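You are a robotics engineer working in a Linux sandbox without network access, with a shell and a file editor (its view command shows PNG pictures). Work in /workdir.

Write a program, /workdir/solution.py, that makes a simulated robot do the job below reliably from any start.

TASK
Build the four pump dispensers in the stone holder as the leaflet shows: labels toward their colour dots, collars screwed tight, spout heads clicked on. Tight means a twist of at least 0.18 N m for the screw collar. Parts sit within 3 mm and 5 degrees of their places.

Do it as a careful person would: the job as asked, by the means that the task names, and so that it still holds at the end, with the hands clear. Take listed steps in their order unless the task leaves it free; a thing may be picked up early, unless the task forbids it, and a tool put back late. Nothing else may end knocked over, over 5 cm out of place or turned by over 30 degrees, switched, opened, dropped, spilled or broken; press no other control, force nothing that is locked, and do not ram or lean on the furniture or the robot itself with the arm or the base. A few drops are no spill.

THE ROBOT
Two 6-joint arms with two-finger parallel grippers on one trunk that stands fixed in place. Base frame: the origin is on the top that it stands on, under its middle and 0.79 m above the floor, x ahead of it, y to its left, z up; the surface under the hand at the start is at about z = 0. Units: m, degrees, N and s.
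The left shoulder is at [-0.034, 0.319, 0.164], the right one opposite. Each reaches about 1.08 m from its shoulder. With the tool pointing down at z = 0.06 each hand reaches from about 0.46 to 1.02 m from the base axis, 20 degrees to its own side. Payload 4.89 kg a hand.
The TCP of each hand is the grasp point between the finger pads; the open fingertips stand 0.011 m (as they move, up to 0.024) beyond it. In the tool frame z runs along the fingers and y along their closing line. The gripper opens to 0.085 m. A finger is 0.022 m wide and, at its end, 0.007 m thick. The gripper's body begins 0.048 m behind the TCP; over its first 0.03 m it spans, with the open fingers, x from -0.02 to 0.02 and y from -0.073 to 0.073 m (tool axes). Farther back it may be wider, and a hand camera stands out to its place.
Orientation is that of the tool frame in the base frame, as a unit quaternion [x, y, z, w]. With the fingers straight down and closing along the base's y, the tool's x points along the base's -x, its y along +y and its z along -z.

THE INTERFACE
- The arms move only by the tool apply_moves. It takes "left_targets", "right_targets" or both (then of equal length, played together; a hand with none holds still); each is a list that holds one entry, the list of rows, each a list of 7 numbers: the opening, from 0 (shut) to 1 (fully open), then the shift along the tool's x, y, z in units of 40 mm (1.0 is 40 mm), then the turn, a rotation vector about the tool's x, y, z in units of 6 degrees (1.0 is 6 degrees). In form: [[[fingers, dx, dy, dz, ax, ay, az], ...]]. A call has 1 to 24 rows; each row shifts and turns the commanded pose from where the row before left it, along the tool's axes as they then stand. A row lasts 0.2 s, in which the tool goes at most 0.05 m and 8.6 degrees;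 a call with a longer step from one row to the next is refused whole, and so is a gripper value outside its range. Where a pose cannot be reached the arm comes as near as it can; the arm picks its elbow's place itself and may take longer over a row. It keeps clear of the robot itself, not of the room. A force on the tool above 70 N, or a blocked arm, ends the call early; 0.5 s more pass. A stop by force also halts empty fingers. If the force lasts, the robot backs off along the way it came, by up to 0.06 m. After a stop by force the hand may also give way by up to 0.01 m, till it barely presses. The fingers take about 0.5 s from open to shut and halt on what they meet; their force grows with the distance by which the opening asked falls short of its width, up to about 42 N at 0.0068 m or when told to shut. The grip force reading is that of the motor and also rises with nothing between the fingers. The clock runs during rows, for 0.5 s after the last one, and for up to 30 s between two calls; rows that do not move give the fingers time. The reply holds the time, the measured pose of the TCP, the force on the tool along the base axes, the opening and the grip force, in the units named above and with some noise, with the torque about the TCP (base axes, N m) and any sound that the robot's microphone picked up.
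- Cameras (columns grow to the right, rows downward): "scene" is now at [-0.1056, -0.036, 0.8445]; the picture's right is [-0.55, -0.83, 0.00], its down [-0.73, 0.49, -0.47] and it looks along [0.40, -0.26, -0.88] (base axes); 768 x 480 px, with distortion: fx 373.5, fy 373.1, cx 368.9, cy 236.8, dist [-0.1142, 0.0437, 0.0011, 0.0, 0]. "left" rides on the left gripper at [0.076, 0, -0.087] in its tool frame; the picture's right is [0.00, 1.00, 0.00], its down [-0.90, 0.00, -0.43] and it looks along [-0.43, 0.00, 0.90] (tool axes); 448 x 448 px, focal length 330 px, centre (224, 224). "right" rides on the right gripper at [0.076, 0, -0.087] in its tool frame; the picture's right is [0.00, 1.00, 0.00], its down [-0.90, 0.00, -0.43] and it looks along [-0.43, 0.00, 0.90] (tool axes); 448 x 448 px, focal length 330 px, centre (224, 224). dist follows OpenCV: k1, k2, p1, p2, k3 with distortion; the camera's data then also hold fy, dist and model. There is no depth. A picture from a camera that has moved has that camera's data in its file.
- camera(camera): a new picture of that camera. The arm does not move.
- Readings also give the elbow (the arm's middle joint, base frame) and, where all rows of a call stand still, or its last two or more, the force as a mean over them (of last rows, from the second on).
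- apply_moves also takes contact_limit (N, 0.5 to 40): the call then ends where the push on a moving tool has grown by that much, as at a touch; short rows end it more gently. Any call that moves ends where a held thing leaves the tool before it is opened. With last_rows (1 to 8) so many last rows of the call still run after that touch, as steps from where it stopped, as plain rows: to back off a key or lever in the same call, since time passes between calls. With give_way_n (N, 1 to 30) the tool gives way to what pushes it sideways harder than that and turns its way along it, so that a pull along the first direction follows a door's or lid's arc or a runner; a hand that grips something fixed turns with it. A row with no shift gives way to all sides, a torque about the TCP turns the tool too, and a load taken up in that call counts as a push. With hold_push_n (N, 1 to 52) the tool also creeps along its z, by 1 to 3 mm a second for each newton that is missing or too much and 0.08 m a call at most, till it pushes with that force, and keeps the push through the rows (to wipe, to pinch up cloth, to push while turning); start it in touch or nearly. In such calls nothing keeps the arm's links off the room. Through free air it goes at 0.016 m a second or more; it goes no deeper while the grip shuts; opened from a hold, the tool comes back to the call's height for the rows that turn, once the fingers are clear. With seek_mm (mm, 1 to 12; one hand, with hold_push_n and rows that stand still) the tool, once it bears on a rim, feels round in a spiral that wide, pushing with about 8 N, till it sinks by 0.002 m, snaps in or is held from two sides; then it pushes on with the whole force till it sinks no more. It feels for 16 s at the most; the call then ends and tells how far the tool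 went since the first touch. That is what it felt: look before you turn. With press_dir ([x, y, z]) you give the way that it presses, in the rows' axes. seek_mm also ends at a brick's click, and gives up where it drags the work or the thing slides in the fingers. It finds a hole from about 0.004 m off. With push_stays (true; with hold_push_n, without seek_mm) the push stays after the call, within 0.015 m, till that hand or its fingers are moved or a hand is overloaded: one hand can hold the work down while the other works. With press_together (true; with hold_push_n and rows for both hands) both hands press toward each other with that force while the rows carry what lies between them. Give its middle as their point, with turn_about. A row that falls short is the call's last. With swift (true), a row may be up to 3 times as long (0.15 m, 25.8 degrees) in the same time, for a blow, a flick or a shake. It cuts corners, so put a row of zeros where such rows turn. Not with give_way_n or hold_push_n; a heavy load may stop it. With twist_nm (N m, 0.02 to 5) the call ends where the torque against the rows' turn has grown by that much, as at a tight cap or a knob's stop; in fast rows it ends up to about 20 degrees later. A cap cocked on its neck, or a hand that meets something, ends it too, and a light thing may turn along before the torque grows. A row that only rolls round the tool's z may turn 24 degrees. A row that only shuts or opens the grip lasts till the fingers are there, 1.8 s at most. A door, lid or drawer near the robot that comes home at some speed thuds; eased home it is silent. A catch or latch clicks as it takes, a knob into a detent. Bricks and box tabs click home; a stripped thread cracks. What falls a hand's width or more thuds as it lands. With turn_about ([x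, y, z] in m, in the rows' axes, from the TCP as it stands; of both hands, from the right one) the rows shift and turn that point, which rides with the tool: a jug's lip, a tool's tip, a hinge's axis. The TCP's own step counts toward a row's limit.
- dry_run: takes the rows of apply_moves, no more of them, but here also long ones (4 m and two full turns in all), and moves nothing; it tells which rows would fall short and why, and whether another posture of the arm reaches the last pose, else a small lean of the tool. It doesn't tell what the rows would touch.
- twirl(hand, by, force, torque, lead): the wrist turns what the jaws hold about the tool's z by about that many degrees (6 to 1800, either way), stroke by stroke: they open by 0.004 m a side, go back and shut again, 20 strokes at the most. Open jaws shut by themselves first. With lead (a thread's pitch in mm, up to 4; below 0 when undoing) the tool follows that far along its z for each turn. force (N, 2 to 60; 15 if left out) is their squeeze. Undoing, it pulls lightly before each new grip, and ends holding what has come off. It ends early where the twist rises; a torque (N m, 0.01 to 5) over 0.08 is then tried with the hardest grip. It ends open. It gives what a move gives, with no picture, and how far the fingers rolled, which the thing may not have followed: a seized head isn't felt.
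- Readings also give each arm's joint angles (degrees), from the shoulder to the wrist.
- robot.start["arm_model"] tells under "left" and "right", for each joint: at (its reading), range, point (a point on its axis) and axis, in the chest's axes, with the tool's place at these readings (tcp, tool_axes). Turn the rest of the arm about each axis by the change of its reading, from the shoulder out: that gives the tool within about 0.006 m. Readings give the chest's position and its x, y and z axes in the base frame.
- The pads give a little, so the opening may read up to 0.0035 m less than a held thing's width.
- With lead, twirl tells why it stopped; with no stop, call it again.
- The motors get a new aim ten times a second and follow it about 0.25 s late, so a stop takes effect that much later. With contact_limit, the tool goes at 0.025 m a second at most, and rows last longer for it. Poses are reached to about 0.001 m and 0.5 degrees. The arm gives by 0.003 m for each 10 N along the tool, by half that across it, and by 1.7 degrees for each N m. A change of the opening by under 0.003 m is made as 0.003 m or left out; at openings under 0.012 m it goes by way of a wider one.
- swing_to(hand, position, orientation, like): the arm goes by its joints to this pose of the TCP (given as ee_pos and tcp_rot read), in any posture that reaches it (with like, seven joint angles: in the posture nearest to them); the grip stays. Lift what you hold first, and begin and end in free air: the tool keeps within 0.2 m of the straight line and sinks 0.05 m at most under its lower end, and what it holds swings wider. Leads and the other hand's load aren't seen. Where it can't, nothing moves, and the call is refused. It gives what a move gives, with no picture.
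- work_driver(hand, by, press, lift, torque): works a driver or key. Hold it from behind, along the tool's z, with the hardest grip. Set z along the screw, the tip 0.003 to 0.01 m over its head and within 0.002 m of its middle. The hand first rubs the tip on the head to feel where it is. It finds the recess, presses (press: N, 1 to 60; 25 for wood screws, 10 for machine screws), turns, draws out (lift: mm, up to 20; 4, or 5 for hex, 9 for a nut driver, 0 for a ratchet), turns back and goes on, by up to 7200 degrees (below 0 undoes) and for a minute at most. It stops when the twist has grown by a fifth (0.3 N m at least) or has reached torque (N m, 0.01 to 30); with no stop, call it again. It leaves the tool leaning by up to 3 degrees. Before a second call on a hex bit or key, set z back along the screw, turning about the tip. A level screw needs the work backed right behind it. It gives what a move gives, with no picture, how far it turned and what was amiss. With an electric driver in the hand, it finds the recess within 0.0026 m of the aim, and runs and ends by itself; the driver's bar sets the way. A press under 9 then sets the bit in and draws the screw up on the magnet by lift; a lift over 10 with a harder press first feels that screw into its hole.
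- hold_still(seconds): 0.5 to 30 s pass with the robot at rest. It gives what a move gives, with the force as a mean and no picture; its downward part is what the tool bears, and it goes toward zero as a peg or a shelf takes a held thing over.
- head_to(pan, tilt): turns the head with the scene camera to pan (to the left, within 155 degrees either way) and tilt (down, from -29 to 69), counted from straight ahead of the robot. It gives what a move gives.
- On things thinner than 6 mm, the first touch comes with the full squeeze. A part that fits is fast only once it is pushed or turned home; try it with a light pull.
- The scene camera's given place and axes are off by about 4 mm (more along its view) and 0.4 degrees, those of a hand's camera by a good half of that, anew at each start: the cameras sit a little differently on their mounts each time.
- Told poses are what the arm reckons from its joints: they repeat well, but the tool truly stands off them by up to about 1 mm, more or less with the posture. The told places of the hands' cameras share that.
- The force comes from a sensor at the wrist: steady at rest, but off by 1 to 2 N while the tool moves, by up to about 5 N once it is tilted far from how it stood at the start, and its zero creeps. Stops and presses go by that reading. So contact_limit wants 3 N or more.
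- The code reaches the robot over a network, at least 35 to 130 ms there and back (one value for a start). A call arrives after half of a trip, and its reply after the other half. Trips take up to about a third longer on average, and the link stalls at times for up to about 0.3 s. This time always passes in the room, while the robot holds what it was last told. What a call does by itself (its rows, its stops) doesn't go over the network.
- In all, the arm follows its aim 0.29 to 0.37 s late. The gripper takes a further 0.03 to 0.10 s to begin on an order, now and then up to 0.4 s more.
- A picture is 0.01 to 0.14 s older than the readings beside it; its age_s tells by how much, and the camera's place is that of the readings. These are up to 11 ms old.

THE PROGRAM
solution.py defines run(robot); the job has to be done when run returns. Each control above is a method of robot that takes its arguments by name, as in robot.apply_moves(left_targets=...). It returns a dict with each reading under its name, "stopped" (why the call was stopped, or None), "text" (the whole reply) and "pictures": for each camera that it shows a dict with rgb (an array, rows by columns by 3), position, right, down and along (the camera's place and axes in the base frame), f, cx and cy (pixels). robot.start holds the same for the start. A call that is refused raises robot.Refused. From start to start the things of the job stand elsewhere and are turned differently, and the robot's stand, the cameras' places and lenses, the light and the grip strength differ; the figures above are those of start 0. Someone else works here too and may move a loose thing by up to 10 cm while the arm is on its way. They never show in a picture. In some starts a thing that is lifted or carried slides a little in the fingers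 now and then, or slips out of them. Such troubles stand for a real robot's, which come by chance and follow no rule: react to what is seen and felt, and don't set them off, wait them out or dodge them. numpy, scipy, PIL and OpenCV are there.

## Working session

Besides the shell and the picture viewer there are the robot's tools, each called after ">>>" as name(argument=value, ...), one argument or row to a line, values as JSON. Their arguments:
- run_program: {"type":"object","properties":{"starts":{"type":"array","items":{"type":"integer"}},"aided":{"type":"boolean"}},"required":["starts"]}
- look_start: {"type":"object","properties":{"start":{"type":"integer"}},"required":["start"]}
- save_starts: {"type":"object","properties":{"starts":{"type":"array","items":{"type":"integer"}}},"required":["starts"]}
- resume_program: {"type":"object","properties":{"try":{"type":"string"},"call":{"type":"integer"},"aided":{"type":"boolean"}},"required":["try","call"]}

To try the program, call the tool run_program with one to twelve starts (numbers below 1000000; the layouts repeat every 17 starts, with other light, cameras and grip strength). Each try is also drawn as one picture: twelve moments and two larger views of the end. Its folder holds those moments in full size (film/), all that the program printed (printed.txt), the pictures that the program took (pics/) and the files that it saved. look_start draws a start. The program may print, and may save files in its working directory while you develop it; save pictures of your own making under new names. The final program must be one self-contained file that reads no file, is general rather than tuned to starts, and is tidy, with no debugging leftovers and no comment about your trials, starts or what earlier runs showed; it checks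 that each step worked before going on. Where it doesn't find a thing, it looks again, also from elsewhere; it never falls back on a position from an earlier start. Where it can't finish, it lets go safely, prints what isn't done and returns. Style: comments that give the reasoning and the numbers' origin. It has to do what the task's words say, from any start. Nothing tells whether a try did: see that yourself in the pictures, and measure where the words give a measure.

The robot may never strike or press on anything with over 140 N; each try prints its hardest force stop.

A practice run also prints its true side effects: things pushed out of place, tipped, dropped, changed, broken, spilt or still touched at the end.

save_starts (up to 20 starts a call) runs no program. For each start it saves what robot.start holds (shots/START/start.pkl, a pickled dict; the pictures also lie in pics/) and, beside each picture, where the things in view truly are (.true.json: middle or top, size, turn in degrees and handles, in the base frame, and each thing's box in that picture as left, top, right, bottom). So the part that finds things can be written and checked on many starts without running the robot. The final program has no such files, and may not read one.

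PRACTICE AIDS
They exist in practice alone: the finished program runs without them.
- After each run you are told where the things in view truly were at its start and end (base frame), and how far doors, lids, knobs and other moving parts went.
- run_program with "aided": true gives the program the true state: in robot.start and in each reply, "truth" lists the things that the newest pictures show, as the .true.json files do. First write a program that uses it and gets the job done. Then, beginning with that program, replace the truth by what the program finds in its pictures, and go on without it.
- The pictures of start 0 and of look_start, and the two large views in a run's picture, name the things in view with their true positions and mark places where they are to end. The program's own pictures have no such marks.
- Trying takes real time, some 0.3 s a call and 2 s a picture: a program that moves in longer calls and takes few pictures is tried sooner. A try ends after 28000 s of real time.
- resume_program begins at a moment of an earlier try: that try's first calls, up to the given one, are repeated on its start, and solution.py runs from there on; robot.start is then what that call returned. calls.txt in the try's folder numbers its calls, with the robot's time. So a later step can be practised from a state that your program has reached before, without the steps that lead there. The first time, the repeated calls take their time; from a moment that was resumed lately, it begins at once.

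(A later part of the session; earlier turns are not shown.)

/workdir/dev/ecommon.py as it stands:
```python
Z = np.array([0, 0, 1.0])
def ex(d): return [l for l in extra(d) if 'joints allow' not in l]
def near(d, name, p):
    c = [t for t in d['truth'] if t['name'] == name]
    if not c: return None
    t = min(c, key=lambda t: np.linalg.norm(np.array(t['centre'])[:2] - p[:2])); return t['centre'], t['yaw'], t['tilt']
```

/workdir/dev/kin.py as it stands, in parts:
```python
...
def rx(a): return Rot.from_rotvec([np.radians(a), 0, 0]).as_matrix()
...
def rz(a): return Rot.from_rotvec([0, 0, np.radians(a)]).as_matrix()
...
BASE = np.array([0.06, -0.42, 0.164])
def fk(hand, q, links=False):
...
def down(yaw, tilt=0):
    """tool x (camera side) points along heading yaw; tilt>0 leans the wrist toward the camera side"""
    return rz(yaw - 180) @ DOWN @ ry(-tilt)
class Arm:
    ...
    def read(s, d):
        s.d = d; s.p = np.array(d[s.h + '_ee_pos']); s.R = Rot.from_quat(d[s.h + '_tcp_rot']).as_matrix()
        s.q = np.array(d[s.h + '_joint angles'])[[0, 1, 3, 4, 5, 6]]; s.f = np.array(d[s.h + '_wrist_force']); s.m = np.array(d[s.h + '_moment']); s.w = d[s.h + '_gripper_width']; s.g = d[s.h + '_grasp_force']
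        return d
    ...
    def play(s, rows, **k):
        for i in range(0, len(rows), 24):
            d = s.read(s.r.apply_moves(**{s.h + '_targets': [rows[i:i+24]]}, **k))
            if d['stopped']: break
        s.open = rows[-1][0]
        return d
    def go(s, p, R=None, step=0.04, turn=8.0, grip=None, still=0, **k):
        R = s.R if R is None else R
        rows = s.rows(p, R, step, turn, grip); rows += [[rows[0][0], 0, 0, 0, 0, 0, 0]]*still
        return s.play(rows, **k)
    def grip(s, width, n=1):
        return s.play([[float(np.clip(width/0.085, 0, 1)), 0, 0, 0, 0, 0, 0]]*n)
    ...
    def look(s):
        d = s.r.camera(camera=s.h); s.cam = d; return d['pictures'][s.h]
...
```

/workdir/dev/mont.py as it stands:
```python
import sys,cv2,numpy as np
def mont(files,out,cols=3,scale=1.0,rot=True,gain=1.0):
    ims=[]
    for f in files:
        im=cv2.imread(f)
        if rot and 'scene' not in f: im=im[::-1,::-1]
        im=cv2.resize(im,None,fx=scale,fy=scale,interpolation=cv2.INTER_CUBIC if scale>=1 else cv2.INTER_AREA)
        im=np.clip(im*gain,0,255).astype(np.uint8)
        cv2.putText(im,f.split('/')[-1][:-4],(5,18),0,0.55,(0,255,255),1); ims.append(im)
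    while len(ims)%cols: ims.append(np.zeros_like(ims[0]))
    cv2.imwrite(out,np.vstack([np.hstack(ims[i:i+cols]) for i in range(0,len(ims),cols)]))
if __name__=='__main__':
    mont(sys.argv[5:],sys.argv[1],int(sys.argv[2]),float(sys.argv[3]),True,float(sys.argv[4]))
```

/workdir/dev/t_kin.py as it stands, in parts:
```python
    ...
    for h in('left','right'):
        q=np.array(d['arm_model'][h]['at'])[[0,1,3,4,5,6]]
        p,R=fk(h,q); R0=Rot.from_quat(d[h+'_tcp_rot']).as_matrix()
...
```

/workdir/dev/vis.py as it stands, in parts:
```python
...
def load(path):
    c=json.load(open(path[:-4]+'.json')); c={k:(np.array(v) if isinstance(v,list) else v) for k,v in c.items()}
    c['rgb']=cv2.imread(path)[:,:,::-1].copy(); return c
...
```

>>> run_program(
  starts=[14],
  aided=true,
)

```text
start 14: the program ran to its end; ended at 46 s after 33 calls; force stops 0; side effects: none; picture: runs/014_start14/film.png
truly, at the start (base frame, m): stone holder middle [0.248, -0.248, 0.016], turned 14.0 degrees; square bottle middle [0.422, -0.074, 0.053], turned -90.0 degrees; square bottle middle [0.345, 0.004, 0.053], turned -90.0 degrees; square bottle middle [0.422, 0.004, 0.053], turned -90.0 degrees; square bottle middle [0.345, -0.074, 0.053], turned -90.0 degrees; dip tube pump middle [0.211, -0.552, 0.06], turned -87.0 degrees; dip tube pump middle [0.409, -0.541, 0.06], turned -87.0 degrees; spout head middle [0.271, 0.02, 0.016], turned -22.0 degrees; spout head middle [0.265, -0.074, 0.016], turned -90.0 degrees; screw collar middle [0.375, -0.475, 0.015], turned -15.0 degrees; spout head middle [0.19, 0.076, 0.01], turned 146.0 degrees; screw collar middle [0.424, -0.475, 0.015], turned 176.0 degrees; spout head middle [0.208, -0.055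, 0.016], turned -70.0 degrees; flip lid middle [0.535, -0.048, 0.179], turned to -0.0 degrees (shut 0.0, open 150.0); bottle cap middle [0.561, -0.174, 0.15], turned -87.0 degrees; lotion bottle middle [0.535, -0.048, 0.087], turned -90.0 degrees
truly, at the end (base frame, m): stone holder middle [0.248, -0.248, 0.016], turned 14.0 degrees; square bottle middle [0.422, -0.074, 0.053], turned -90.0 degrees; square bottle middle [0.345, 0.004, 0.053], turned -90.0 degrees; square bottle middle [0.422, 0.004, 0.053], turned -90.0 degrees; square bottle middle [0.149, -0.272, 0.057], turned -166.0 degrees; dip tube pump middle [0.211, -0.552, 0.06], turned -87.0 degrees; dip tube pump middle [0.409, -0.541, 0.06], turned -87.0 degrees; spout head middle [0.271, 0.02, 0.016], turned -22.0 degrees; spout head middle [0.265, -0.074, 0.016], turned -90.0 degrees; screw collar middle [0.375, -0.475, 0.015], turned -15.0 degrees; spout head middle [0.19, 0.076, 0.01], turned 146.0 degrees; screw collar middle [0.424, -0.475, 0.015], turned 176.0 degrees; spout head middle [0.208, -0.055, 0.016], turned -70.0 degrees; nail brush middle [0.4, 0.12, 0.017], turned -20.0 degrees; face cloth middle [0.341, 0.359, 0.003], its own corners [[0.178, 0.509, 0.004], [0.191, 0.207, 0.004], [0.495, 0.215, 0.003], [0.481, 0.516, 0.006]], 100% lying open; flip lid middle [0.535, -0.048, 0.179], turned to -0.0 degrees (shut 0.0, open 150.0)
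truly, parts that move: flip lid turns from 0 (shut) to 150 (open) degrees: -0 at the start, -0 to -0 on the way, -0 at the end; wipes lid turns from 0 (shut) to 172 (open) degrees: 163.2 at the start, 163.2 to 163.2 on the way, 163.2 at the end
goq [-85.  30.  60.  90.  90.   0.] -> [-84.8  30.1  60.   90.1  90.3   0. ] 12 []
0.044
 t 17.6 left p [ 0.1494 -0.2729  0.0808] z [-0.0053 -0.0035 -1.    ] f [ 0.2 -0.5  0.9] m [-0.02 -0.01 -0.01] w 0.044 g 23.7 stop stopped in row 9 (left hand): the force on the tool changed by as much as was asked; the commanded pose now lies on the row's line, as far along as the tool got
["stopped in row 9 (left hand): the force on the tool changed by as much as was asked; the commanded pose now lies on the row's line, as far along as the tool got"]
-30 -70.0 ([0.149, -0.272, 0.057], -166.0, 0) []
-30 -67.0 ([0.149, -0.272, 0.057], -166.0, 0) []
-30 -64.0 ([0.149, -0.272, 0.057], -166.0, 0) []
-30 -61.0 ([0.149, -0.272, 0.057], -166.0, 0) []
-30 -58.0 ([0.149, -0.272, 0.057], -166.0, 0) []
-30 -55.0 ([0.149, -0.272, 0.057], -166.0, 0) []
-30 -52.0 ([0.149, -0.272, 0.057], -166.0, 0) []
-30 -49.0 ([0.148, -0.271, 0.057], -166.0, 2) ['the right upper arm leant on something, up to 7 N']
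goq [-70. -30.  90.  60.  90.   0.] -> [-70.1 -30.   90.   60.1  89.8  -0.3] 4 []
10 -70.0 ([0.149, -0.272, 0.057], -165.0, 0) []
10 -67.0 ([0.149, -0.272, 0.057], -165.0, 0) []
10 -64.0 ([0.149, -0.272, 0.057], -165.0, 0) []
10 -61.0 ([0.149, -0.272, 0.057], -165.0, 0) []
10 -58.0 ([0.149, -0.272, 0.057], -165.0, 0) []
10 -55.0 ([0.149, -0.272, 0.057], -165.0, 0) []
10 -52.0 ([0.148, -0.27, 0.057], -166.0, 3) []
10 -49.0 ([0.145, -0.269, 0.059], -166.0, 7) ['the right upper arm leant on something, up to 23 N']
goq [-70.  10.  50.  60.  90.   0.] -> [-69.8  10.1  49.9  60.   90.3   0. ] 6 ['the right upper arm leant on something, up to 17 N']
```

```bash
cd /workdir; ls runs/002_start1/pics/*.png runs/004_start12/pics/*.png runs/005_start12/pics/*.png runs/007_start12/pics/*.png| grep -v scene | sed 's/runs.//;s/pics.//' | tr '\n' ' '
```

```text
002_start1/000_left.png 002_start1/000_right.png 004_start12/000_left.png 004_start12/000_right.png 004_start12/002_right.png 005_start12/000_left.png 005_start12/000_right.png 005_start12/002_right.png 005_start12/004_right.png 005_start12/006_right.png 005_start12/009_right.png 005_start12/058_left.png 005_start12/063_left.png 005_start12/067_left.png 005_start12/072_left.png 005_start12/077_left.png 005_start12/081_left.png 005_start12/086_left.png 005_start12/092_left.png 005_start12/097_left.png 005_start12/101_left.png 007_start12/000_left.png 007_start12/000_right.png 007_start12/007_left.png 007_start12/011_left.png 007_start12/017_left.png 007_start12/022_left.png 007_start12/027_left.png 007_start12/030_left.png 007_start12/036_left.png 007_start12/041_left.png 007_start12/047_left.png 007_start12/050_left.png 007_start12/057_left.png 007_start12/063_left.png 007_start12/069_left.png 007_start12/072_left.png 007_start12/079_left.png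 007_start12/084_left.png 007_start12/090_left.png 007_start12/095_left.png 007_start12/101_left.png 007_start12/103_left.png 
```

```bash
cd /workdir; P=runs/007_start12/pics; python3 dev/mont.py tmp/m.png 4 0.9 1.0 $P/007_left.png $P/011_left.png $P/017_left.png $P/022_left.png $P/047_left.png $P/050_left.png $P/057_left.png $P/063_left.png $P/090_left.png $P/095_left.png $P/101_left.png $P/103_left.png
```

```text
(no output)
```

View /workdir/tmp/m.png

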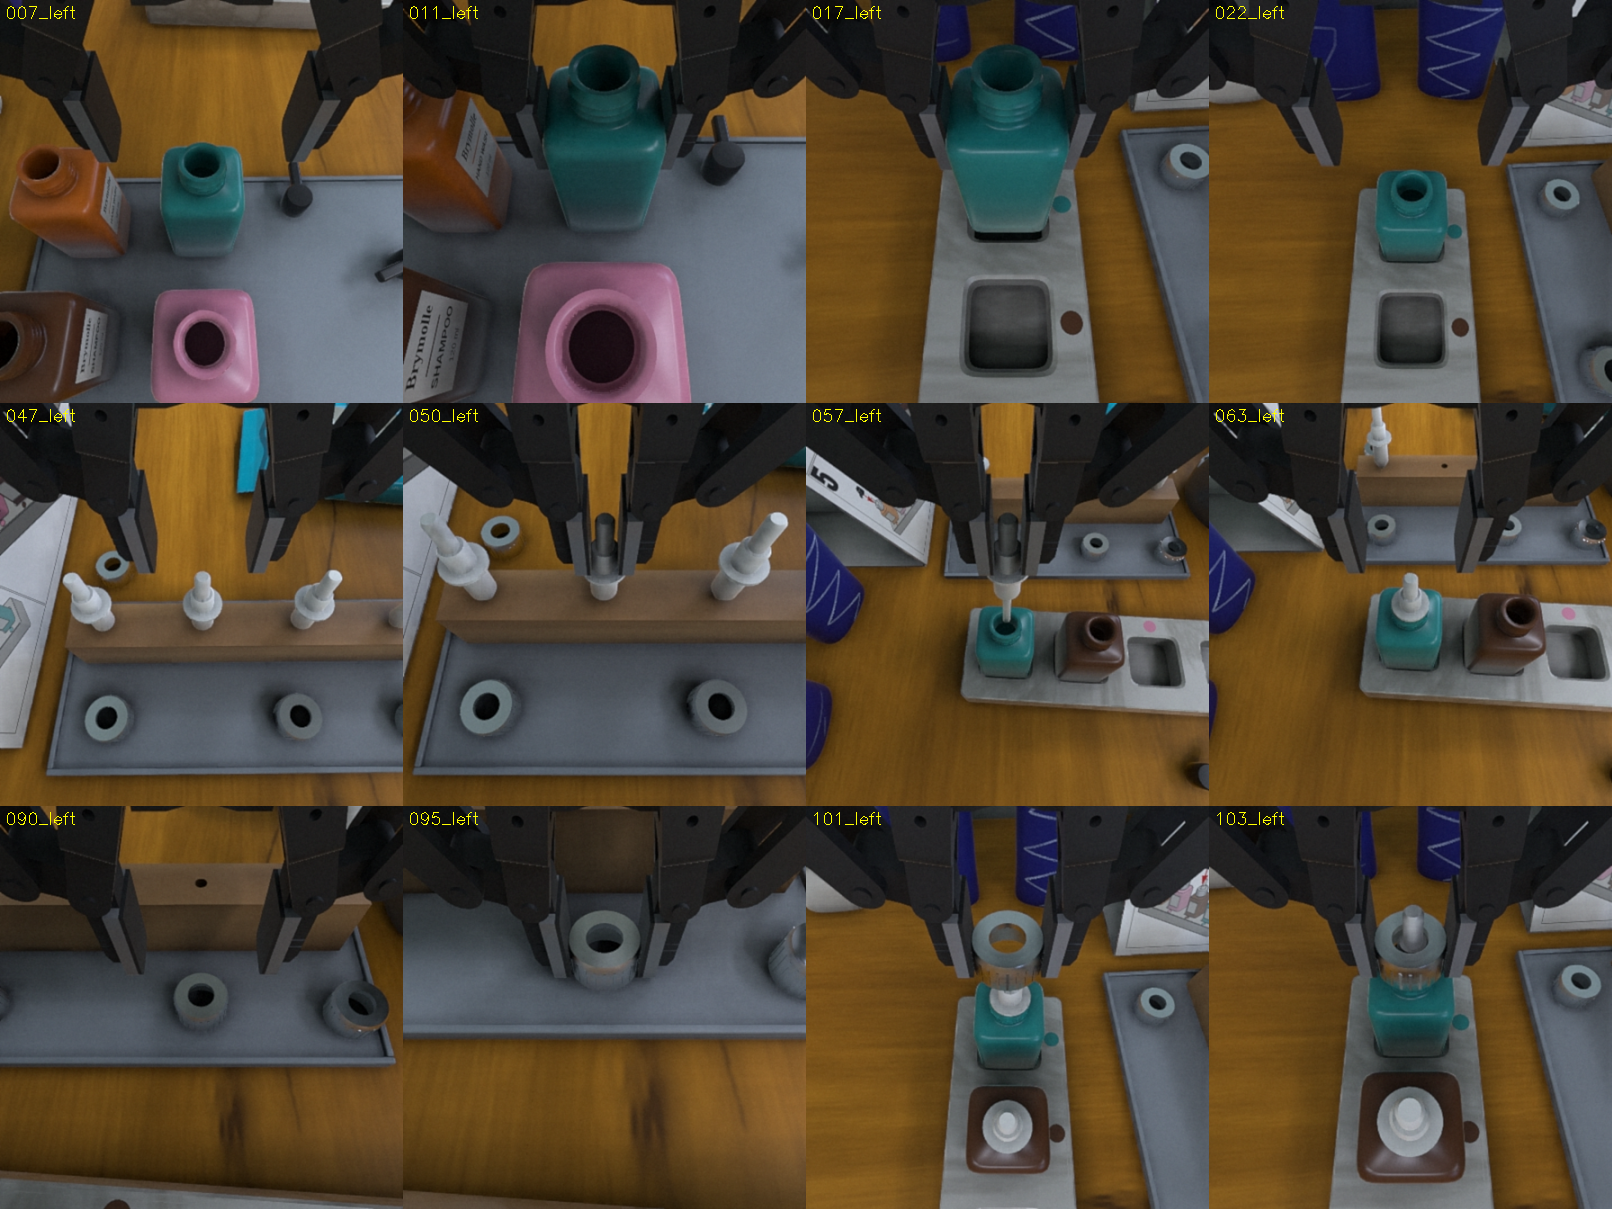

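```bash
cd /workdir; cat > dev/t4.py <<'E'
from vis import *
ims=[]
for s in list(range(12)):
    d=pickle.load(open(f'../shots/{s}/start.pkl','rb'))
    for h in ('left','right'):
        c=d['pictures'][h]; R=Rot.from_quat(d[h+'_tcp_rot']).as_matrix(); p=np.array(d[h+'_ee_pos'])
        if s<5: print(s,h,R.T@(c['position']-p),R.T@c['along'],R.T@c['right'],c['f'],c['cx'],c['cy'],d[h+'_gripper_width'])
    im=d['pictures']['left']['rgb'][250:448,20:140][:,:,::-1]
    im=cv2.resize(np.clip(im*1.6,0,255).astype(np.uint8),None,fx=2,fy=2,interpolation=cv2.INTER_CUBIC)
    cv2.line(im,(0,60),(240,60),(0,255,255),1); cv2.line(im,(180,0),(180,400),(0,255,255),1); ims.append(im)
cv2.imwrite('../tmp/m.png',np.vstack([np.hstack(ims[:6]),np.hstack(ims[6:])]))
E
cd dev; python3 t4.py
```

```text
0 left [ 0.0751  0.0004 -0.0873] [-0.4307  0.0011  0.9024] [-0.0006  1.     -0.0014] 329.8 224.0 224.0 0.0853
0 right [ 0.0753  0.0002 -0.0876] [-0.4299  0.0025  0.9029] [-0.0003  1.     -0.0029] 329.8 224.0 224.0 0.0853
1 left [ 0.0765  0.0001 -0.0872] [-0.4294 -0.001   0.9032] [0.0003 1.     0.0012] 329.8 224.0 224.0 0.0853
1 right [ 0.0764  0.0001 -0.0881] [-0.4281 -0.0014  0.9038] [-0.0011  1.      0.001 ] 329.8 224.0 224.0 0.0853
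2 left [ 0.0763 -0.0002 -0.0874] [-0.4305 -0.0003  0.9026] [0.0003 1.     0.0004] 329.8 224.0 224.0 0.0852
2 right [ 0.0762 -0.0004 -0.0878] [-0.4301 -0.0007  0.9027] [0.0007 1.     0.0011] 329.8 224.0 224.0 0.0852
3 left [ 0.0753  0.0006 -0.0872] [-0.4287  0.0018  0.9035] [-0.0005  1.     -0.0022] 329.8 224.0 224.0 0.0852
3 right [ 0.0753  0.0002 -0.0876] [-0.4299  0.0027  0.9029] [ 0.0011  1.     -0.0025] 329.8 224.0 224.0 0.0852
4 left [ 0.0752 -0.0009 -0.0876] [-0.4294  0.0006  0.9031] [-0.0004  1.     -0.0008] 329.8 224.0 224.0 0.0852
4 right [ 0.0751 -0.0007 -0.088 ] [-0.4302  0.0007  0.9028] [-0.0004  1.     -0.001 ] 329.8 224.0 224.0 0.0852
```

View /workdir/tmp/m.png

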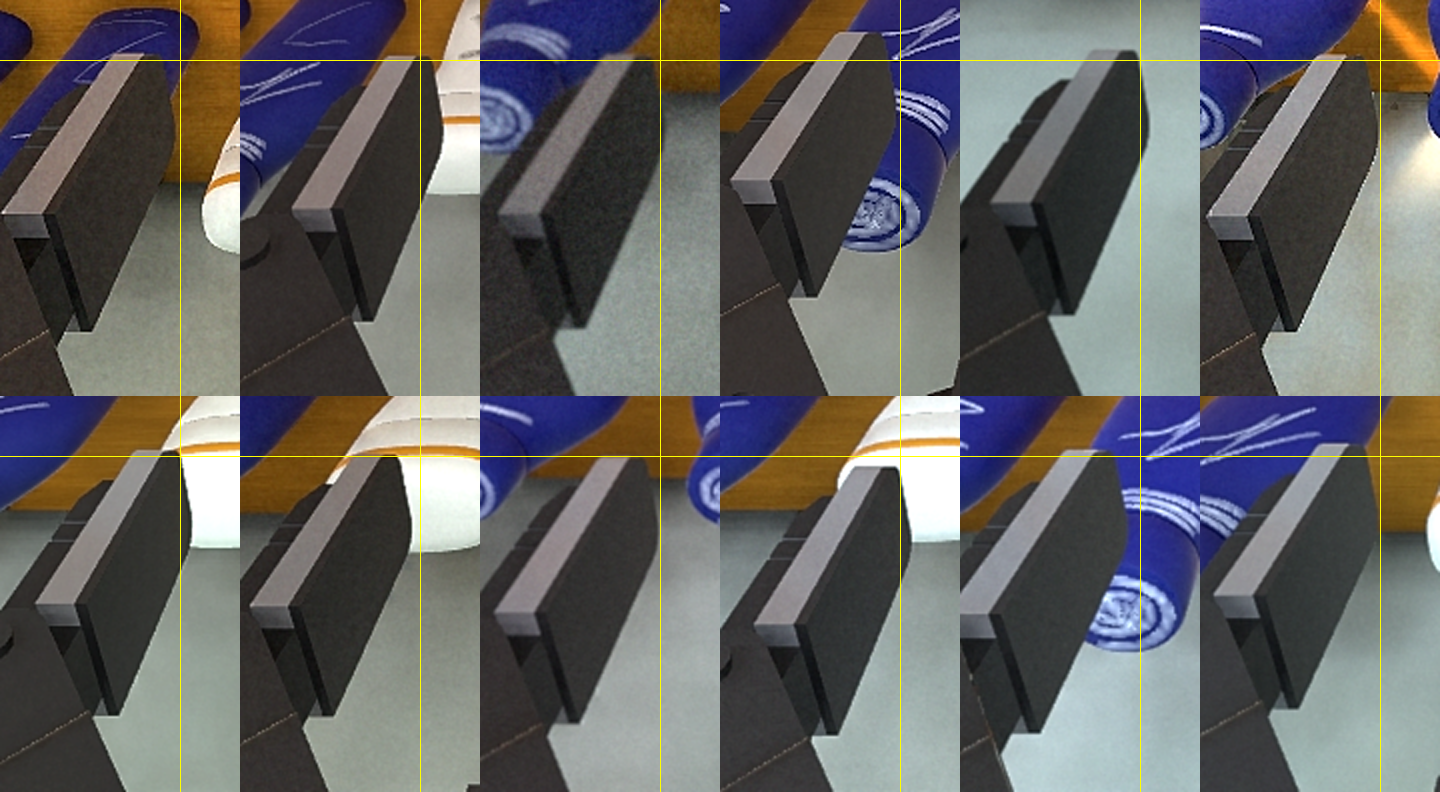

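```bash
cd /workdir; cat > dev/e10.py <<'E'
import re
def goq(A, q):
    q0 = A.q.copy(); q = np.array(q, float); n = 2
    while True:
        P = [fk(A.h, q0 + (q - q0)*t) for t in np.linspace(0, 1, n)]; P[0] = (A.p, A.R)
        rows = [[A.open] + list(a[1].T @ (b[0] - a[0])/0.04) + list(np.degrees(Rot.from_matrix(a[1].T @ b[1]).as_rotvec())/6) for a, b in zip(P, P[1:])]
        r = np.array(rows)
        if np.linalg.norm(r[:, 1:4], axis=1).max() < 1.1 and np.linalg.norm(r[:, 4:], axis=1).max() < 1.35: break
        n += 1
    d = A.play([[float(x) for x in r] for r in rows]); print('goq', q, '->', A.q, n, ex(d))
def run(robot):
    L, R = Arm(robot, 'left'), Arm(robot, 'right'); rng = np.random.default_rng(0); log = []
    def mount(A):
        c = A.look(); A.read(robot.hold_still(seconds=0.5))
        print('mount', A.h, A.R.T@(c['position']-A.p), A.R.T@c['along'], A.R.T@c['right'], c.get('age_s'))
    def probe(A, B, p0, R0, p1):
        poses = [(A.p, A.R), (p0, R0), (p1, R0)]
        rows = [[1.0] + list(a[1].T @ (b[0] - a[0])/0.04) + list(np.degrees(Rot.from_matrix(a[1].T @ b[1]).as_rotvec())/6) for a, b in zip(poses, poses[1:])]
        d = robot.dry_run(**{A.h + '_targets': [[[float(x) for x in r] for r in rows]]})
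        log.append((A.h, B.q.copy(), p0, R0, p1, d['text']))
    mount(L); mount(R)
    goq(R, [0, -30, 100, 70, 90, 0]); L.go([0.4, 0.0, 0.3], down(180)); mount(L); mount(R)
    R.go([0.35, -0.25, 0.33], down(200, 0)); R.go(R.p, rx(80) @ R.R); R.look(); robot.camera(camera='scene')
    L.go(L.p, down(90)); R.look(); L.grip(0.03); R.look(); L.grip(0.085)
    R.go([0.4, -0.4, 0.33], down(180))
    for qr in ([0, -30, 100, 70, 90, 0], [60, -10, 50, 60, 90, 0], [120, -20, 80, 60, 90, 0]):
        if qr[0] == 60: goq(R, [0, -10, 50, 60, 90, 0]); L.go([0.35, 0.2, 0.3], down(90))
        goq(R, qr)
        if qr[0] == 60: L.go([0.4, 0.0, 0.3], down(90))
        for i in range(40):
            p0 = np.array([rng.uniform(0.3, 0.45), rng.uniform(-0.4, -0.1) if qr[0] else rng.uniform(-0.05, 0.1), rng.uniform(0.03, 0.3)])
            p1 = np.array([0.06, -0.42, p0[2]]) + [rng.uniform(-0.05, 0.05), rng.uniform(-0.05, 0.05), 0] if qr[0] else p0 + [rng.uniform(-0.2, 0), -0.4, 0]
            probe(L, R, p0, down(rng.uniform(0, 180)), p1)
    for i in range(40):
        p0 = np.array([0.3, rng.uniform(-0.2, 0.2), rng.uniform(0.03, 0.4)])
        probe(L, R, p0, down(rng.uniform(0, 200)), np.array([-0.1, rng.uniform(-0.1, 0.05), p0[2]]))
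    L.go([0.35, 0.2, 0.3], down(90)); goq(R, [60, -10, 50, 60, 90, 0]); goq(R, [0, -10, 50, 60, 90, 0]); goq(R, [-10, -10, 110, 100, 90, 0])
    for i in range(80):
        b = rng.uniform(-50, 50); u = rz(b)[:, 0]; z = rng.uniform(0.03, 0.28)
        t = rng.choice([0, 15, 30, 45]); lean = b + rng.uniform(-60, 40)
        R0 = down(lean + 180, -t) if i % 4 else down(b + 180 + rng.uniform(-150, 150))
        probe(R, L, BASE*[1, 1, 0] + 0.35*u + z*Z, R0, BASE*[1, 1, 0] + 0.03*u + z*Z)
    pickle.dump(log, open('dry.pkl', 'wb'))
    for l in log[::25]: print(l[-1])
E
cd dev; cat kin.py ecommon.py e10.py > ../solution.py
```

```text
(no output)
```

>>> run_program(
  starts=[12],
  aided=true,
)

```text
start 12: the program ran to its end; ended at 55 s after 270 calls; force stops 0; side effects: none; picture: runs/015_start12/film.png
truly, at the start (base frame, m): stone holder middle [0.272, -0.199, 0.016], turned -3.0 degrees; square bottle middle [0.43, 0.082, 0.053], turned -90.0 degrees; square bottle middle [0.353, 0.16, 0.053], turned -90.0 degrees; square bottle middle [0.43, 0.16, 0.053], turned -90.0 degrees; square bottle middle [0.353, 0.082, 0.053], turned -90.0 degrees; dip tube pump middle [0.206, -0.393, 0.06], turned -90.0 degrees; dip tube pump middle [0.272, -0.393, 0.06], turned -90.0 degrees; dip tube pump middle [0.338, -0.393, 0.06], turned -90.0 degrees; dip tube pump middle [0.404, -0.393, 0.06], turned -90.0 degrees; screw collar middle [0.184, -0.33, 0.015], turned -72.0 degrees; spout head middle [0.22, 0.114, 0.016], turned 112.0 degrees; screw collar middle [0.272, -0.335, 0.015], turned -90.0 degrees; spout head middle [0.283, 0.053, 0.016], turned 0.0 degrees; screw collar middle [0.417, -0.463, 0.009], turned 168.0 degrees; spout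 head middle [0.174, 0.21, 0.01], turned 64.0 degrees; screw collar middle [0.404, -0.335, 0.015], turned -90.0 degrees
truly, at the end (base frame, m): stone holder middle [0.272, -0.199, 0.016], turned -3.0 degrees; square bottle middle [0.43, 0.082, 0.053], turned -90.0 degrees; square bottle middle [0.353, 0.16, 0.053], turned -90.0 degrees; square bottle middle [0.43, 0.16, 0.053], turned -90.0 degrees; square bottle middle [0.353, 0.082, 0.053], turned -90.0 degrees; dip tube pump middle [0.206, -0.393, 0.06], turned -90.0 degrees; dip tube pump middle [0.272, -0.393, 0.06], turned -90.0 degrees; dip tube pump middle [0.338, -0.393, 0.06], turned -90.0 degrees; dip tube pump middle [0.404, -0.393, 0.06], turned -90.0 degrees; spout head middle [0.22, 0.114, 0.016], turned 112.0 degrees; screw collar middle [0.272, -0.335, 0.015], turned -90.0 degrees; spout head middle [0.283, 0.053, 0.016], turned 0.0 degrees; screw collar middle [0.417, -0.463, 0.009], turned 168.0 degrees; spout head middle [0.174, 0.21, 0.01], turned 64.0 degrees; screw collar middle [0.404, -0.335, 0.015], turned -90.0 degrees; spout head middle [0.199, -0.109, 0.01], turned -54.0 degrees
truly, parts that move: flip lid turns from 0 (shut) to 150 (open) degrees: -0 at the start, -0 to -0 on the way, -0 at the end
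90.3   0.2] 7 []
mount left [ 0.0749  0.0003 -0.0876] [-0.429  -0.0026  0.9033] [-0.0017  1.      0.0022] 0.105
mount right [ 0.0751 -0.0004 -0.0878] [-0.4296  0.0005  0.903 ] [-0.0005  1.     -0.0007] 0.123
goq [  0. -30. 100.  70.  90.   0.] -> [  0.3 -30.1 100.3  70.3  90.3   0.5] 5 []
goq [  0. -10.  50.  60.  90.   0.] -> [ 0.4 -9.6 49.6 59.8 90.3  0.3] 9 []
goq [ 60. -10.  50.  60.  90.   0.] -> [ 60.1 -10.1  49.9  59.8  90.1  -0.2] 11 []
goq [120. -20.  80.  60.  90.   0.] -> [120.3 -20.1  80.3  60.6  90.5   0.3] 12 []
goq [ 60. -10.  50.  60.  90.   0.] -> [ 59.5 -10.   50.3  59.9  89.3  -0.4] 12 []
goq [  0. -10.  50.  60.  90.   0.] -> [ -0.3 -10.1  49.7  59.9  89.8  -0.3] 11 []
goq [-10. -10. 110. 100.  90.   0.] -> [-10.1 -10.1 110.1 100.2  90.2   0.1] 12 []
left hand would fall short: row 2 (row 2: the arm would meet the other arm; short by 0.076 m and 0.0 degrees; no clear posture reaches the last pose from here; it does with the tool turned by [-12.0, 8.0, 0.0] degrees about the base axes)
left hand would fall short: row 2 (row 2: the arm would meet the other arm; short by 0.076 m and 0.0 degrees; no clear posture reaches the last pose from here)
left hand would fall short: row 2 (row 2: the arm would meet the other arm; short by 0.123 m and 0.0 degrees; no clear posture reaches the last pose from here)
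every row is in reach
left hand would fall short: row 2 (row 2: the arm would meet the other arm; short by 0.183 m and 0.0 degrees; no clear posture reaches the last pose from here)
left hand would fall short: row 2 (row 2: the arm would meet the robot's body; short by 0.211 m and 0.0 degrees; no clear posture reaches the last pose from here; it does with the tool turned by [-15.0, -2.0, 0.0] degrees about the base axes)
left hand would fall short: row 2 (row 2: the arm would meet the robot's body; short by 0.112 m and 0.0 degrees; no clear posture reaches the last pose from here; it does with the tool turned by [-2.0, -15.0, 0.0] degrees about the base axes)
right hand would fall short: row 2 (row 2: the arm would meet the robot's body; short by 0.084 m and 0.0 degrees; no clear posture reaches the last pose from here)
right hand would fall short: row 2 (row 2: the arm would meet the robot's body; short by 0.176 m and 0.0 degrees; no clear posture reaches the last pose from here)
right hand would fall short: row 2 (row 2: the arm would meet the robot's body; short by 0.141 m and 0.0 degrees; no clear posture reaches the last pose from here)
```

```bash
cd /workdir; grep mount runs/015_start12/printed.txt; ls runs/015_start12 runs/015_start12/pics | tr '\n' ' '; P=runs/015_start12/pics; python3 dev/mont.py tmp/m.png 3 1.2 1.5 $(ls $P/*_right.png | tail -3)
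```

```text
mount left [ 0.0752 -0.0005 -0.0874] [-0.4289 -0.0005  0.9034] [-0.0013  1.     -0.0001] 0.111
mount right [ 0.0754 -0.0005 -0.0877] [-0.4297  0.0005  0.9029] [-0.0002  1.     -0.0007] 0.126
mount left [ 0.0749  0.0003 -0.0876] [-0.429  -0.0026  0.9033] [-0.0017  1.      0.0022] 0.105
mount right [ 0.0751 -0.0004 -0.0878] [-0.4296  0.0005  0.903 ] [-0.0005  1.     -0.0007] 0.123
runs/015_start12: calls.txt dry.pkl film film.png pics printed.txt solution.py  runs/015_start12/pics: 000_left.json 000_left.png 000_right.json 000_right.png 000_scene.json 000_scene.png 001_left.json 001_left.png 003_right.json 003_right.png 008_left.json 008_left.png 010_right.json 010_right.png 015_right.json 015_right.png 016_scene.json 016_scene.png 018_right.json 018_right.png 020_right.json 020_right.png 
```

View /workdir/tmp/m.png

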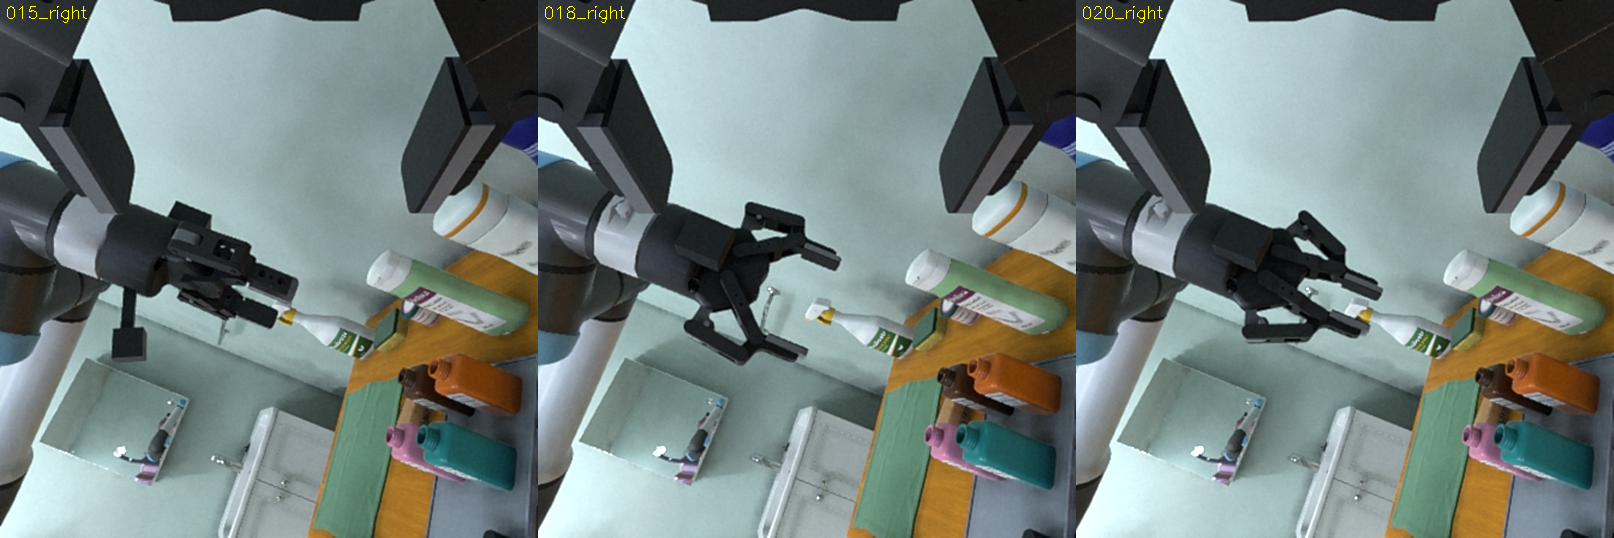

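```bash
mkdir -p /workdir/src; cd /workdir; cat > src/a_geometry.py <<'E'
import numpy as np
import cv2
from scipy.ndimage import maximum_filter
from scipy.spatial.transform import Rotation

UP = np.array([0.0, 0.0, 1.0])


class Trouble(Exception):
    """A step did not work out as it should."""


def turn(axis, degrees):
    """Rotation matrices about "x", "y" or "z", one for each of the angles."""
    i, j = {"x": (1, 2), "y": (2, 0), "z": (0, 1)}[axis]
    angle = np.radians(degrees)
    m = np.zeros(np.shape(angle) + (3, 3))
    m[..., 3 - i - j, 3 - i - j] = 1
    m[..., i, i] = m[..., j, j] = np.cos(angle)
    m[..., j, i] = np.sin(angle)
    m[..., i, j] = -m[..., j, i]
    return m


def wrap(degrees, period=360):
    return (degrees + period / 2) % period - period / 2


def bearing(v):
    return np.degrees(np.arctan2(v[..., 1], v[..., 0]))


def unit(v):
    return v / np.maximum(np.linalg.norm(v, axis=-1, keepdims=True), 1e-12)


def transposed(m):
    return np.swapaxes(m, -1, -2)


def apply(m, v):
    return (m @ np.asarray(v, float)[..., None])[..., 0]


def grid(*axes):
    """All combinations of the given values, as one flat array for each axis."""
    return [a.ravel() for a in np.meshgrid(*axes, indexing="ij")]


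# ---------------------------------------------------------------------------------------------
# The arms. Lengths and joint ranges are those of robot.start["arm_model"]. The left arm is the
# mirror image of the right one. Joints: base, shoulder, elbow and three of the wrist (degrees).
# ---------------------------------------------------------------------------------------------
SHOULDER = np.array([0.06, -0.42, 0.164])   # where the right arm's first two axes cross
UPPER_ARM, FOREARM, WRIST, TOOL = 0.425, 0.392, 0.100, 0.242
UPPER_SIDE, FORE_SIDE, WRIST_SIDE = 0.138, 0.007, 0.134   # offsets from the arm's plane
# The joint ranges, less a few degrees. The elbow and the second wrist joint also stay off their
# straight positions, where small steps of the tool would ask for large ones of the joints.
JOINT_MIN = np.array([-166, -92, 12, -60, 25, -171])
JOINT_MAX = np.array([166, 108, 160, 268, 155, 171])
DOWN = np.diag([-1.0, 1.0, -1.0])
MIRROR = {"right": np.eye(3), "left": np.diag([1.0, -1.0, 1.0])}


def pointing(heading, lean=0.0):
    """The tool pointing down with its camera toward heading; with lean the wrist falls back,
    away from the camera's side. The fingers always close along a level line."""
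    return turn("z", heading - 180.0) @ DOWN @ turn("y", lean)


def forward(hand, q):
    """The corners of the arm from the shoulder to the TCP, and the tool's axes."""
    q = np.asarray(q, float)
    side = np.array([0.0, 1.0, 0.0])
    pitch = turn("y", q[..., 1] + q[..., 2] - q[..., 3])
    axes = pitch @ turn("x", 90 - q[..., 4]) @ DOWN @ turn("z", q[..., 5])
    elbow = UPPER_ARM * turn("y", q[..., 1])[..., 2]
    wrist = elbow + FOREARM * turn("y", q[..., 1] + q[..., 2])[..., 2]
    centre = wrist + WRIST_SIDE * side + WRIST * pitch[..., 0]
    corners = np.stack([0 * elbow, 0 * elbow + UPPER_SIDE * side, elbow + UPPER_SIDE * side,
                        elbow + FORE_SIDE * side, wrist + FORE_SIDE * side,
                        wrist + WRIST_SIDE * side, centre, centre + TOOL * axes[..., 2]], -2)
    base, m = turn("z", q[..., 0]), MIRROR[hand]
    return (corners @ transposed(base) + SHOULDER) @ m, m @ base @ axes @ m


def inverse(hand, p, axes):
    """The elbow-up joint angles for these tool poses; NaN where there are none."""
    m = MIRROR[hand]
    p, axes = np.asarray(p, float) @ m, m @ axes @ m
    centre = p - TOOL * axes[..., 2] - SHOULDER
    with np.errstate(invalid="ignore", divide="ignore"):
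        q0 = bearing(centre) - np.degrees(np.arcsin(WRIST_SIDE / np.hypot(centre[..., 0], centre[..., 1])))
        back = turn("z", -q0)
        centre, axes = apply(back, centre), back @ axes
        roll = np.degrees(np.arcsin(axes[..., 1, 2]))
        pitch = np.degrees(np.arctan2(-axes[..., 0, 2], -axes[..., 2, 2]))
        q5 = bearing((transposed(turn("y", pitch) @ turn("x", roll) @ DOWN) @ axes)[..., 0])
        wrist = centre - WRIST * turn("y", pitch)[..., 0]
        bend = np.arccos((wrist[..., 0] ** 2 + wrist[..., 2] ** 2 - UPPER_ARM ** 2 - FOREARM ** 2)
                         / (2 * UPPER_ARM * FOREARM))
    q1 = np.degrees(np.arctan2(wrist[..., 0], wrist[..., 2])
                    - np.arctan2(FOREARM * np.sin(bend), UPPER_ARM + FOREARM * np.cos(bend)))
    q2 = np.degrees(bend)
    return np.stack([wrap(q0), q1, q2, wrap(q1 + q2 - pitch - 104) + 104, 90 - roll, q5], -1)


def fingertip(width):
    """How far the fingertips stand beyond the TCP: they swing on 60 mm links, from the given
    0.011 m when open to 0.024 m when nearly shut."""
    return np.sqrt(0.060 ** 2 - (width / 2 - 0.005) ** 2) - 0.0358


def hand_balls(width):
    """Balls (x, y, z, radius; tool frame) that cover a hand: the two fingers first."""
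    tip, half = fingertip(width), width / 2
    finger = [(x, half + 0.004, tip - 0.004, 0.004) for x in (-0.007, 0, 0.007)]
    finger += [(x, half + 0.006, tip - 0.015, 0.006) for x in (-0.005, 0.005)]
    finger += [(0, half + 0.010, tip - 0.030, 0.011), (0, half + 0.016, tip - 0.048, 0.017)]
    knuckle = [(0, 0.042 + half / 3, -0.066, 0.020), (0, 0.022, -0.070, 0.022)]
    mirrored = lambda balls: balls + [(x, -y, z, r) for x, y, z, r in balls]
    body = [(0, 0, -0.100, 0.040), (0, 0, -0.135, 0.040), (-0.040, 0, -0.095, 0.026),
            (0.050, 0, -0.110, 0.015), (0.082, 0, -0.100, 0.024)]   # the last: bracket and camera
    return np.array(mirrored(finger) + mirrored(knuckle) + body)


FINGER_BALLS = 14
# Balls along the links: from corner, to corner, radius, places between the two corners.
LINKS = [(0, 1, 0.062, (0.5, 0.96)),                        # shoulder housing
         (1, 2, 0.063, (-0.047,)),                          # its heel, 0.02 m past the axis
         (1, 2, 0.055, np.linspace(0.1, 0.9, 8)),           # upper arm
         (2, 3, 0.064, (0, 0.5, 1)),                        # elbow
         (3, 4, 0.045, np.linspace(0.12, 0.9, 9)),          # forearm
         (4, 5, 0.048, (0, 0.5, 1)), (5, 6, 0.048, (-0.2, 0.5, 1)), (6, 7, 0.045, (-0.1, 0.17, 0.33))]
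LINK_OF_BALL = np.array([k for k, link in enumerate(LINKS) for _ in link[3]])
LINK_RADII = np.array([LINKS[k][2] for k in LINK_OF_BALL])
LINK_WEIGHTS = np.array([(1 - t) * np.eye(8)[a] + t * np.eye(8)[b] for a, b, _, ts in LINKS for t in ts])


def robot_balls(hand, q, tool_balls):
    """Centres (for each posture) and radii of the balls that cover an arm and its hand."""
    corners, axes = forward(hand, q)
    at_tool = corners[..., 7:, :] + tool_balls[:, :3] @ transposed(axes)
    return np.concatenate([LINK_WEIGHTS @ corners, at_tool], -2), np.append(LINK_RADII, tool_balls[:, 3])
E
cat > dev/t5.py <<'E'
import sys,re,pickle; sys.path.insert(0,'/workdir/src')
from a_geometry import *
import kin
np.set_printoptions(precision=3,suppress=True,linewidth=200)
q=np.array([[20,-10,100,70,80,30.],[-50,30,60,100,110,-120]])
for h in ('left','right'):
    c,R=forward(h,q); print(np.abs(c[1,7]-kin.fk(h,q[1])[0]).max(), np.abs(inverse(h,c[:,7],R)-q).max())
log=pickle.load(open('/workdir/runs/015_start12/dry.pkl','rb'))
names=[['hous','heel','upper','elbow','fore','w1','w2','w3'][k] for k in LINK_OF_BALL]+['fing']*14+['knuck']*4+['body','body','box','brk','cam']
HB=hand_balls(0.085); out={}
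for i,(h,qo,p0,R0,p1,t) in enumerate(log):
    m=re.search(r'fall short: row 2 \(row 2: (.*?); short by ([\d.]+) m and ([\d.]+)',t)
    if not m: 
        if 'every' not in t: out.setdefault('row1',[]).append(t[28:75])
        continue
    p=p1-unit(p1-p0)*float(m[2]); q=inverse(h,p,R0); C,r=robot_balls(h,q,HB)
    if 'other' in m[1]:
        C2,r2=robot_balls('right',qo,HB); D=np.linalg.norm(C[:,None]-C2,axis=-1)-r[:,None]-r2
        a,b=np.unravel_index(np.nanargmin(D),D.shape) if np.isfinite(D).any() else (0,0); out.setdefault('other',[]).append('%s-%s %.0f'%(names[a],names[b],D[a,b]*1e3))
    elif h=='left':
        d=np.hypot(C[:,0],C[:,1])-r; 
        if 'body' in m[1]:
            db=np.hypot(C[:,0]-0.06,C[:,1]+0.42)-r; db[C[:,2]-r>0.23]=1
            if i<120: a=np.argmin(db); out.setdefault('lbase',[]).append('%s z%.2f %.0f'%(names[a],C[a,2],db[a]*1e3))
            else: a=np.argmin(d); out.setdefault('mast',[]).append('%s(%.2f,%.2f,%.2f) %.0f'%(names[a],*C[a],d[a]*1e3))
        else: out.setdefault('lelse',[]).append(m[1][:30])
    else:
        n=len(LINK_RADII); db=np.hypot(C[:,0]-0.06,C[:,1]+0.42)-r; db[C[:,2]-r>0.23]=1; db[:12]=1; a=np.argmin(db)
        D=np.linalg.norm(C[23:,None]-C[:11],axis=-1)-r[23:,None]-r[:11]
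        if not np.isfinite(D).any(): out.setdefault('rnan',[]).append(m[1][:20]); continue
        a2,b2=np.unravel_index(np.argmin(D),D.shape)
        out.setdefault(m[1][-12:],[]).append('%s z%.2f %.0f|%s-%s %.0f'%(names[a],C[a,2],db[a]*1e3,names[23+a2],names[b2],D[a2,b2]*1e3))
for k,v in out.items(): print(k,len(v),'; '.join(v[:45]),'\n')
E
cd dev; python3 t5.py
```

```text
2.220446049250313e-16 2.842170943040401e-14
2.220446049250313e-16 2.842170943040401e-14
other 105 cam-heel 9; w2-fing 1; w2-knuck -3; w3-cam 18; w2-fing -2; w3-knuck -9; w2-knuck -0; w3-fing -4; w2-fing 0; w2-knuck -1; w3-cam -14; w3-knuck -5; w2-fing -6; w3-knuck -3; w2-fing -5; w3-knuck -7; w2-box -8; w2-knuck -5; w3-knuck -5; w2-fing -5; w3-knuck -8; box-heel 16; w2-knuck -5; w2-fing 0; w2-knuck -5; w2-knuck -5; w3-fing 1; w2-knuck -5; cam-heel 20; w2-box -8; w3-knuck -3; cam-upper 14; w2-knuck -3; fing-hous 64; fing-hous 67; knuck-hous 40; w3-elbow -1; fing-hous 31; fing-hous 66; cam-hous 45; cam-upper 39; fing-hous 39; w3-elbow 45; fing-hous 60; cam-hous 45 

lbase 4 knuck z0.14 86; knuck z0.14 78; knuck z0.10 99; box z0.15 85 

mast 40 cam(0.01,0.00,0.22) -15; cam(0.02,-0.01,0.16) -3; w2(0.01,-0.00,0.46) -34; w2(-0.00,0.00,0.59) -44; cam(-0.01,-0.00,0.29) -15; knuck(0.06,-0.00,0.10) 40; w2(0.04,0.00,0.35) -12; brk(0.01,-0.00,0.36) -9; w2(0.04,0.05,0.47) 20; w2(0.02,-0.01,0.62) -27; w2(-0.00,-0.02,0.50) -26; w1(0.01,0.02,0.55) -27; cam(-0.01,0.02,0.28) -7; brk(0.01,0.00,0.35) -5; w2(0.00,0.06,0.43) 16; w1(0.01,0.02,0.48) -26; w1(-0.01,0.01,0.64) -35; box(-0.00,0.02,0.22) -2; w2(-0.01,0.03,0.59) -14; w2(0.03,0.01,0.39) -13; brk(0.01,-0.02,0.20) 11; w2(-0.00,0.01,0.57) -41; box(0.02,-0.00,0.20) -7; w2(-0.00,-0.02,0.54) -31; w2(0.06,0.03,0.28) 20; w1(0.04,0.03,0.28) 3; w2(0.01,-0.01,0.41) -35; w2(0.02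,0.01,0.38) -22; w1(-0.00,0.02,0.52) -30; knuck(0.01,-0.02,0.25) -2; w2(0.01,0.04,0.50) -7; knuck(0.04,0.04,0.12) 39; w2(0.01,-0.01,0.51) -31; box(0.05,0.01,0.13) 30; w2(0.03,0.01,0.59) -21; box(-0.00,-0.01,0.28) -21; w2(0.04,0.02,0.35) -2; knuck(0.01,0.02,0.25) 2; w2(0.08,0.00,0.28) 27; w2(0.02,-0.01,0.48) -27 

robot's body 77 knuck z0.23 149|fing-heel 14; fing z0.23 91|fing-hous 14; cam z0.21 117|fing-heel 16; fing z0.22 101|fing-heel 17; fing z0.18 147|fing-heel 18; hous z0.16 1000|fing-hous 13; fing z0.14 91|fing-hous 8; fing z0.24 138|fing-heel 19; hous z0.16 1000|fing-heel 34; cam z0.25 95|fing-heel 17; fing z0.23 98|fing-hous 17; knuck z0.23 102|fing-heel 13; fing z0.05 105|cam-hous 26; knuck z0.23 144|cam-hous 29; fing z0.18 96|fing-hous 8; knuck z0.23 118|fing-heel 16; fing z0.17 117|fing-heel 22; cam z0.23 106|fing-heel 18; fing z0.10 104|fing-heel 14; box z0.21 157|fing-heel 14; cam z0.15 100|cam-hous 8; fing z0.05 100|cam-hous 45; cam z0.23 110|fing-heel 15; fing z0.24 142|fing-heel 27; cam z0.20 115|cam-hous 18; fing z0.20 130|fing-heel 21; cam z0.18 87|knuck-heel 21; knuck z0.24 140|fing-heel 15; cam z0.19 81|cam-hous 13; cam z0.25 82|fing-heel 12; knuck z0.23 133|fing-heel 17; fing z0.07 101|fing-heel 39; hous z0.16 1000|fing-upper 25; fing z0.22 91|fing-hous 10; fing z0.23 139|fing-heel 48; fing z0.23 78|fing-hous 24; cam z0.20 133|cam-heel 9; fing z0.20 94|fing-hous 17; cam z0.22 107|fing-heel 14; cam z0.18 104|cam-hous 9; cam z0.25 97|fing-heel 18; cam z0.24 87|fing-heel 13; knuck z0.17 138|cam-heel 13; cam z0.16 84|cam-hous -4; cam z0.15 159|cam-heel 10 

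rnan 1 the arm can't take t 
```

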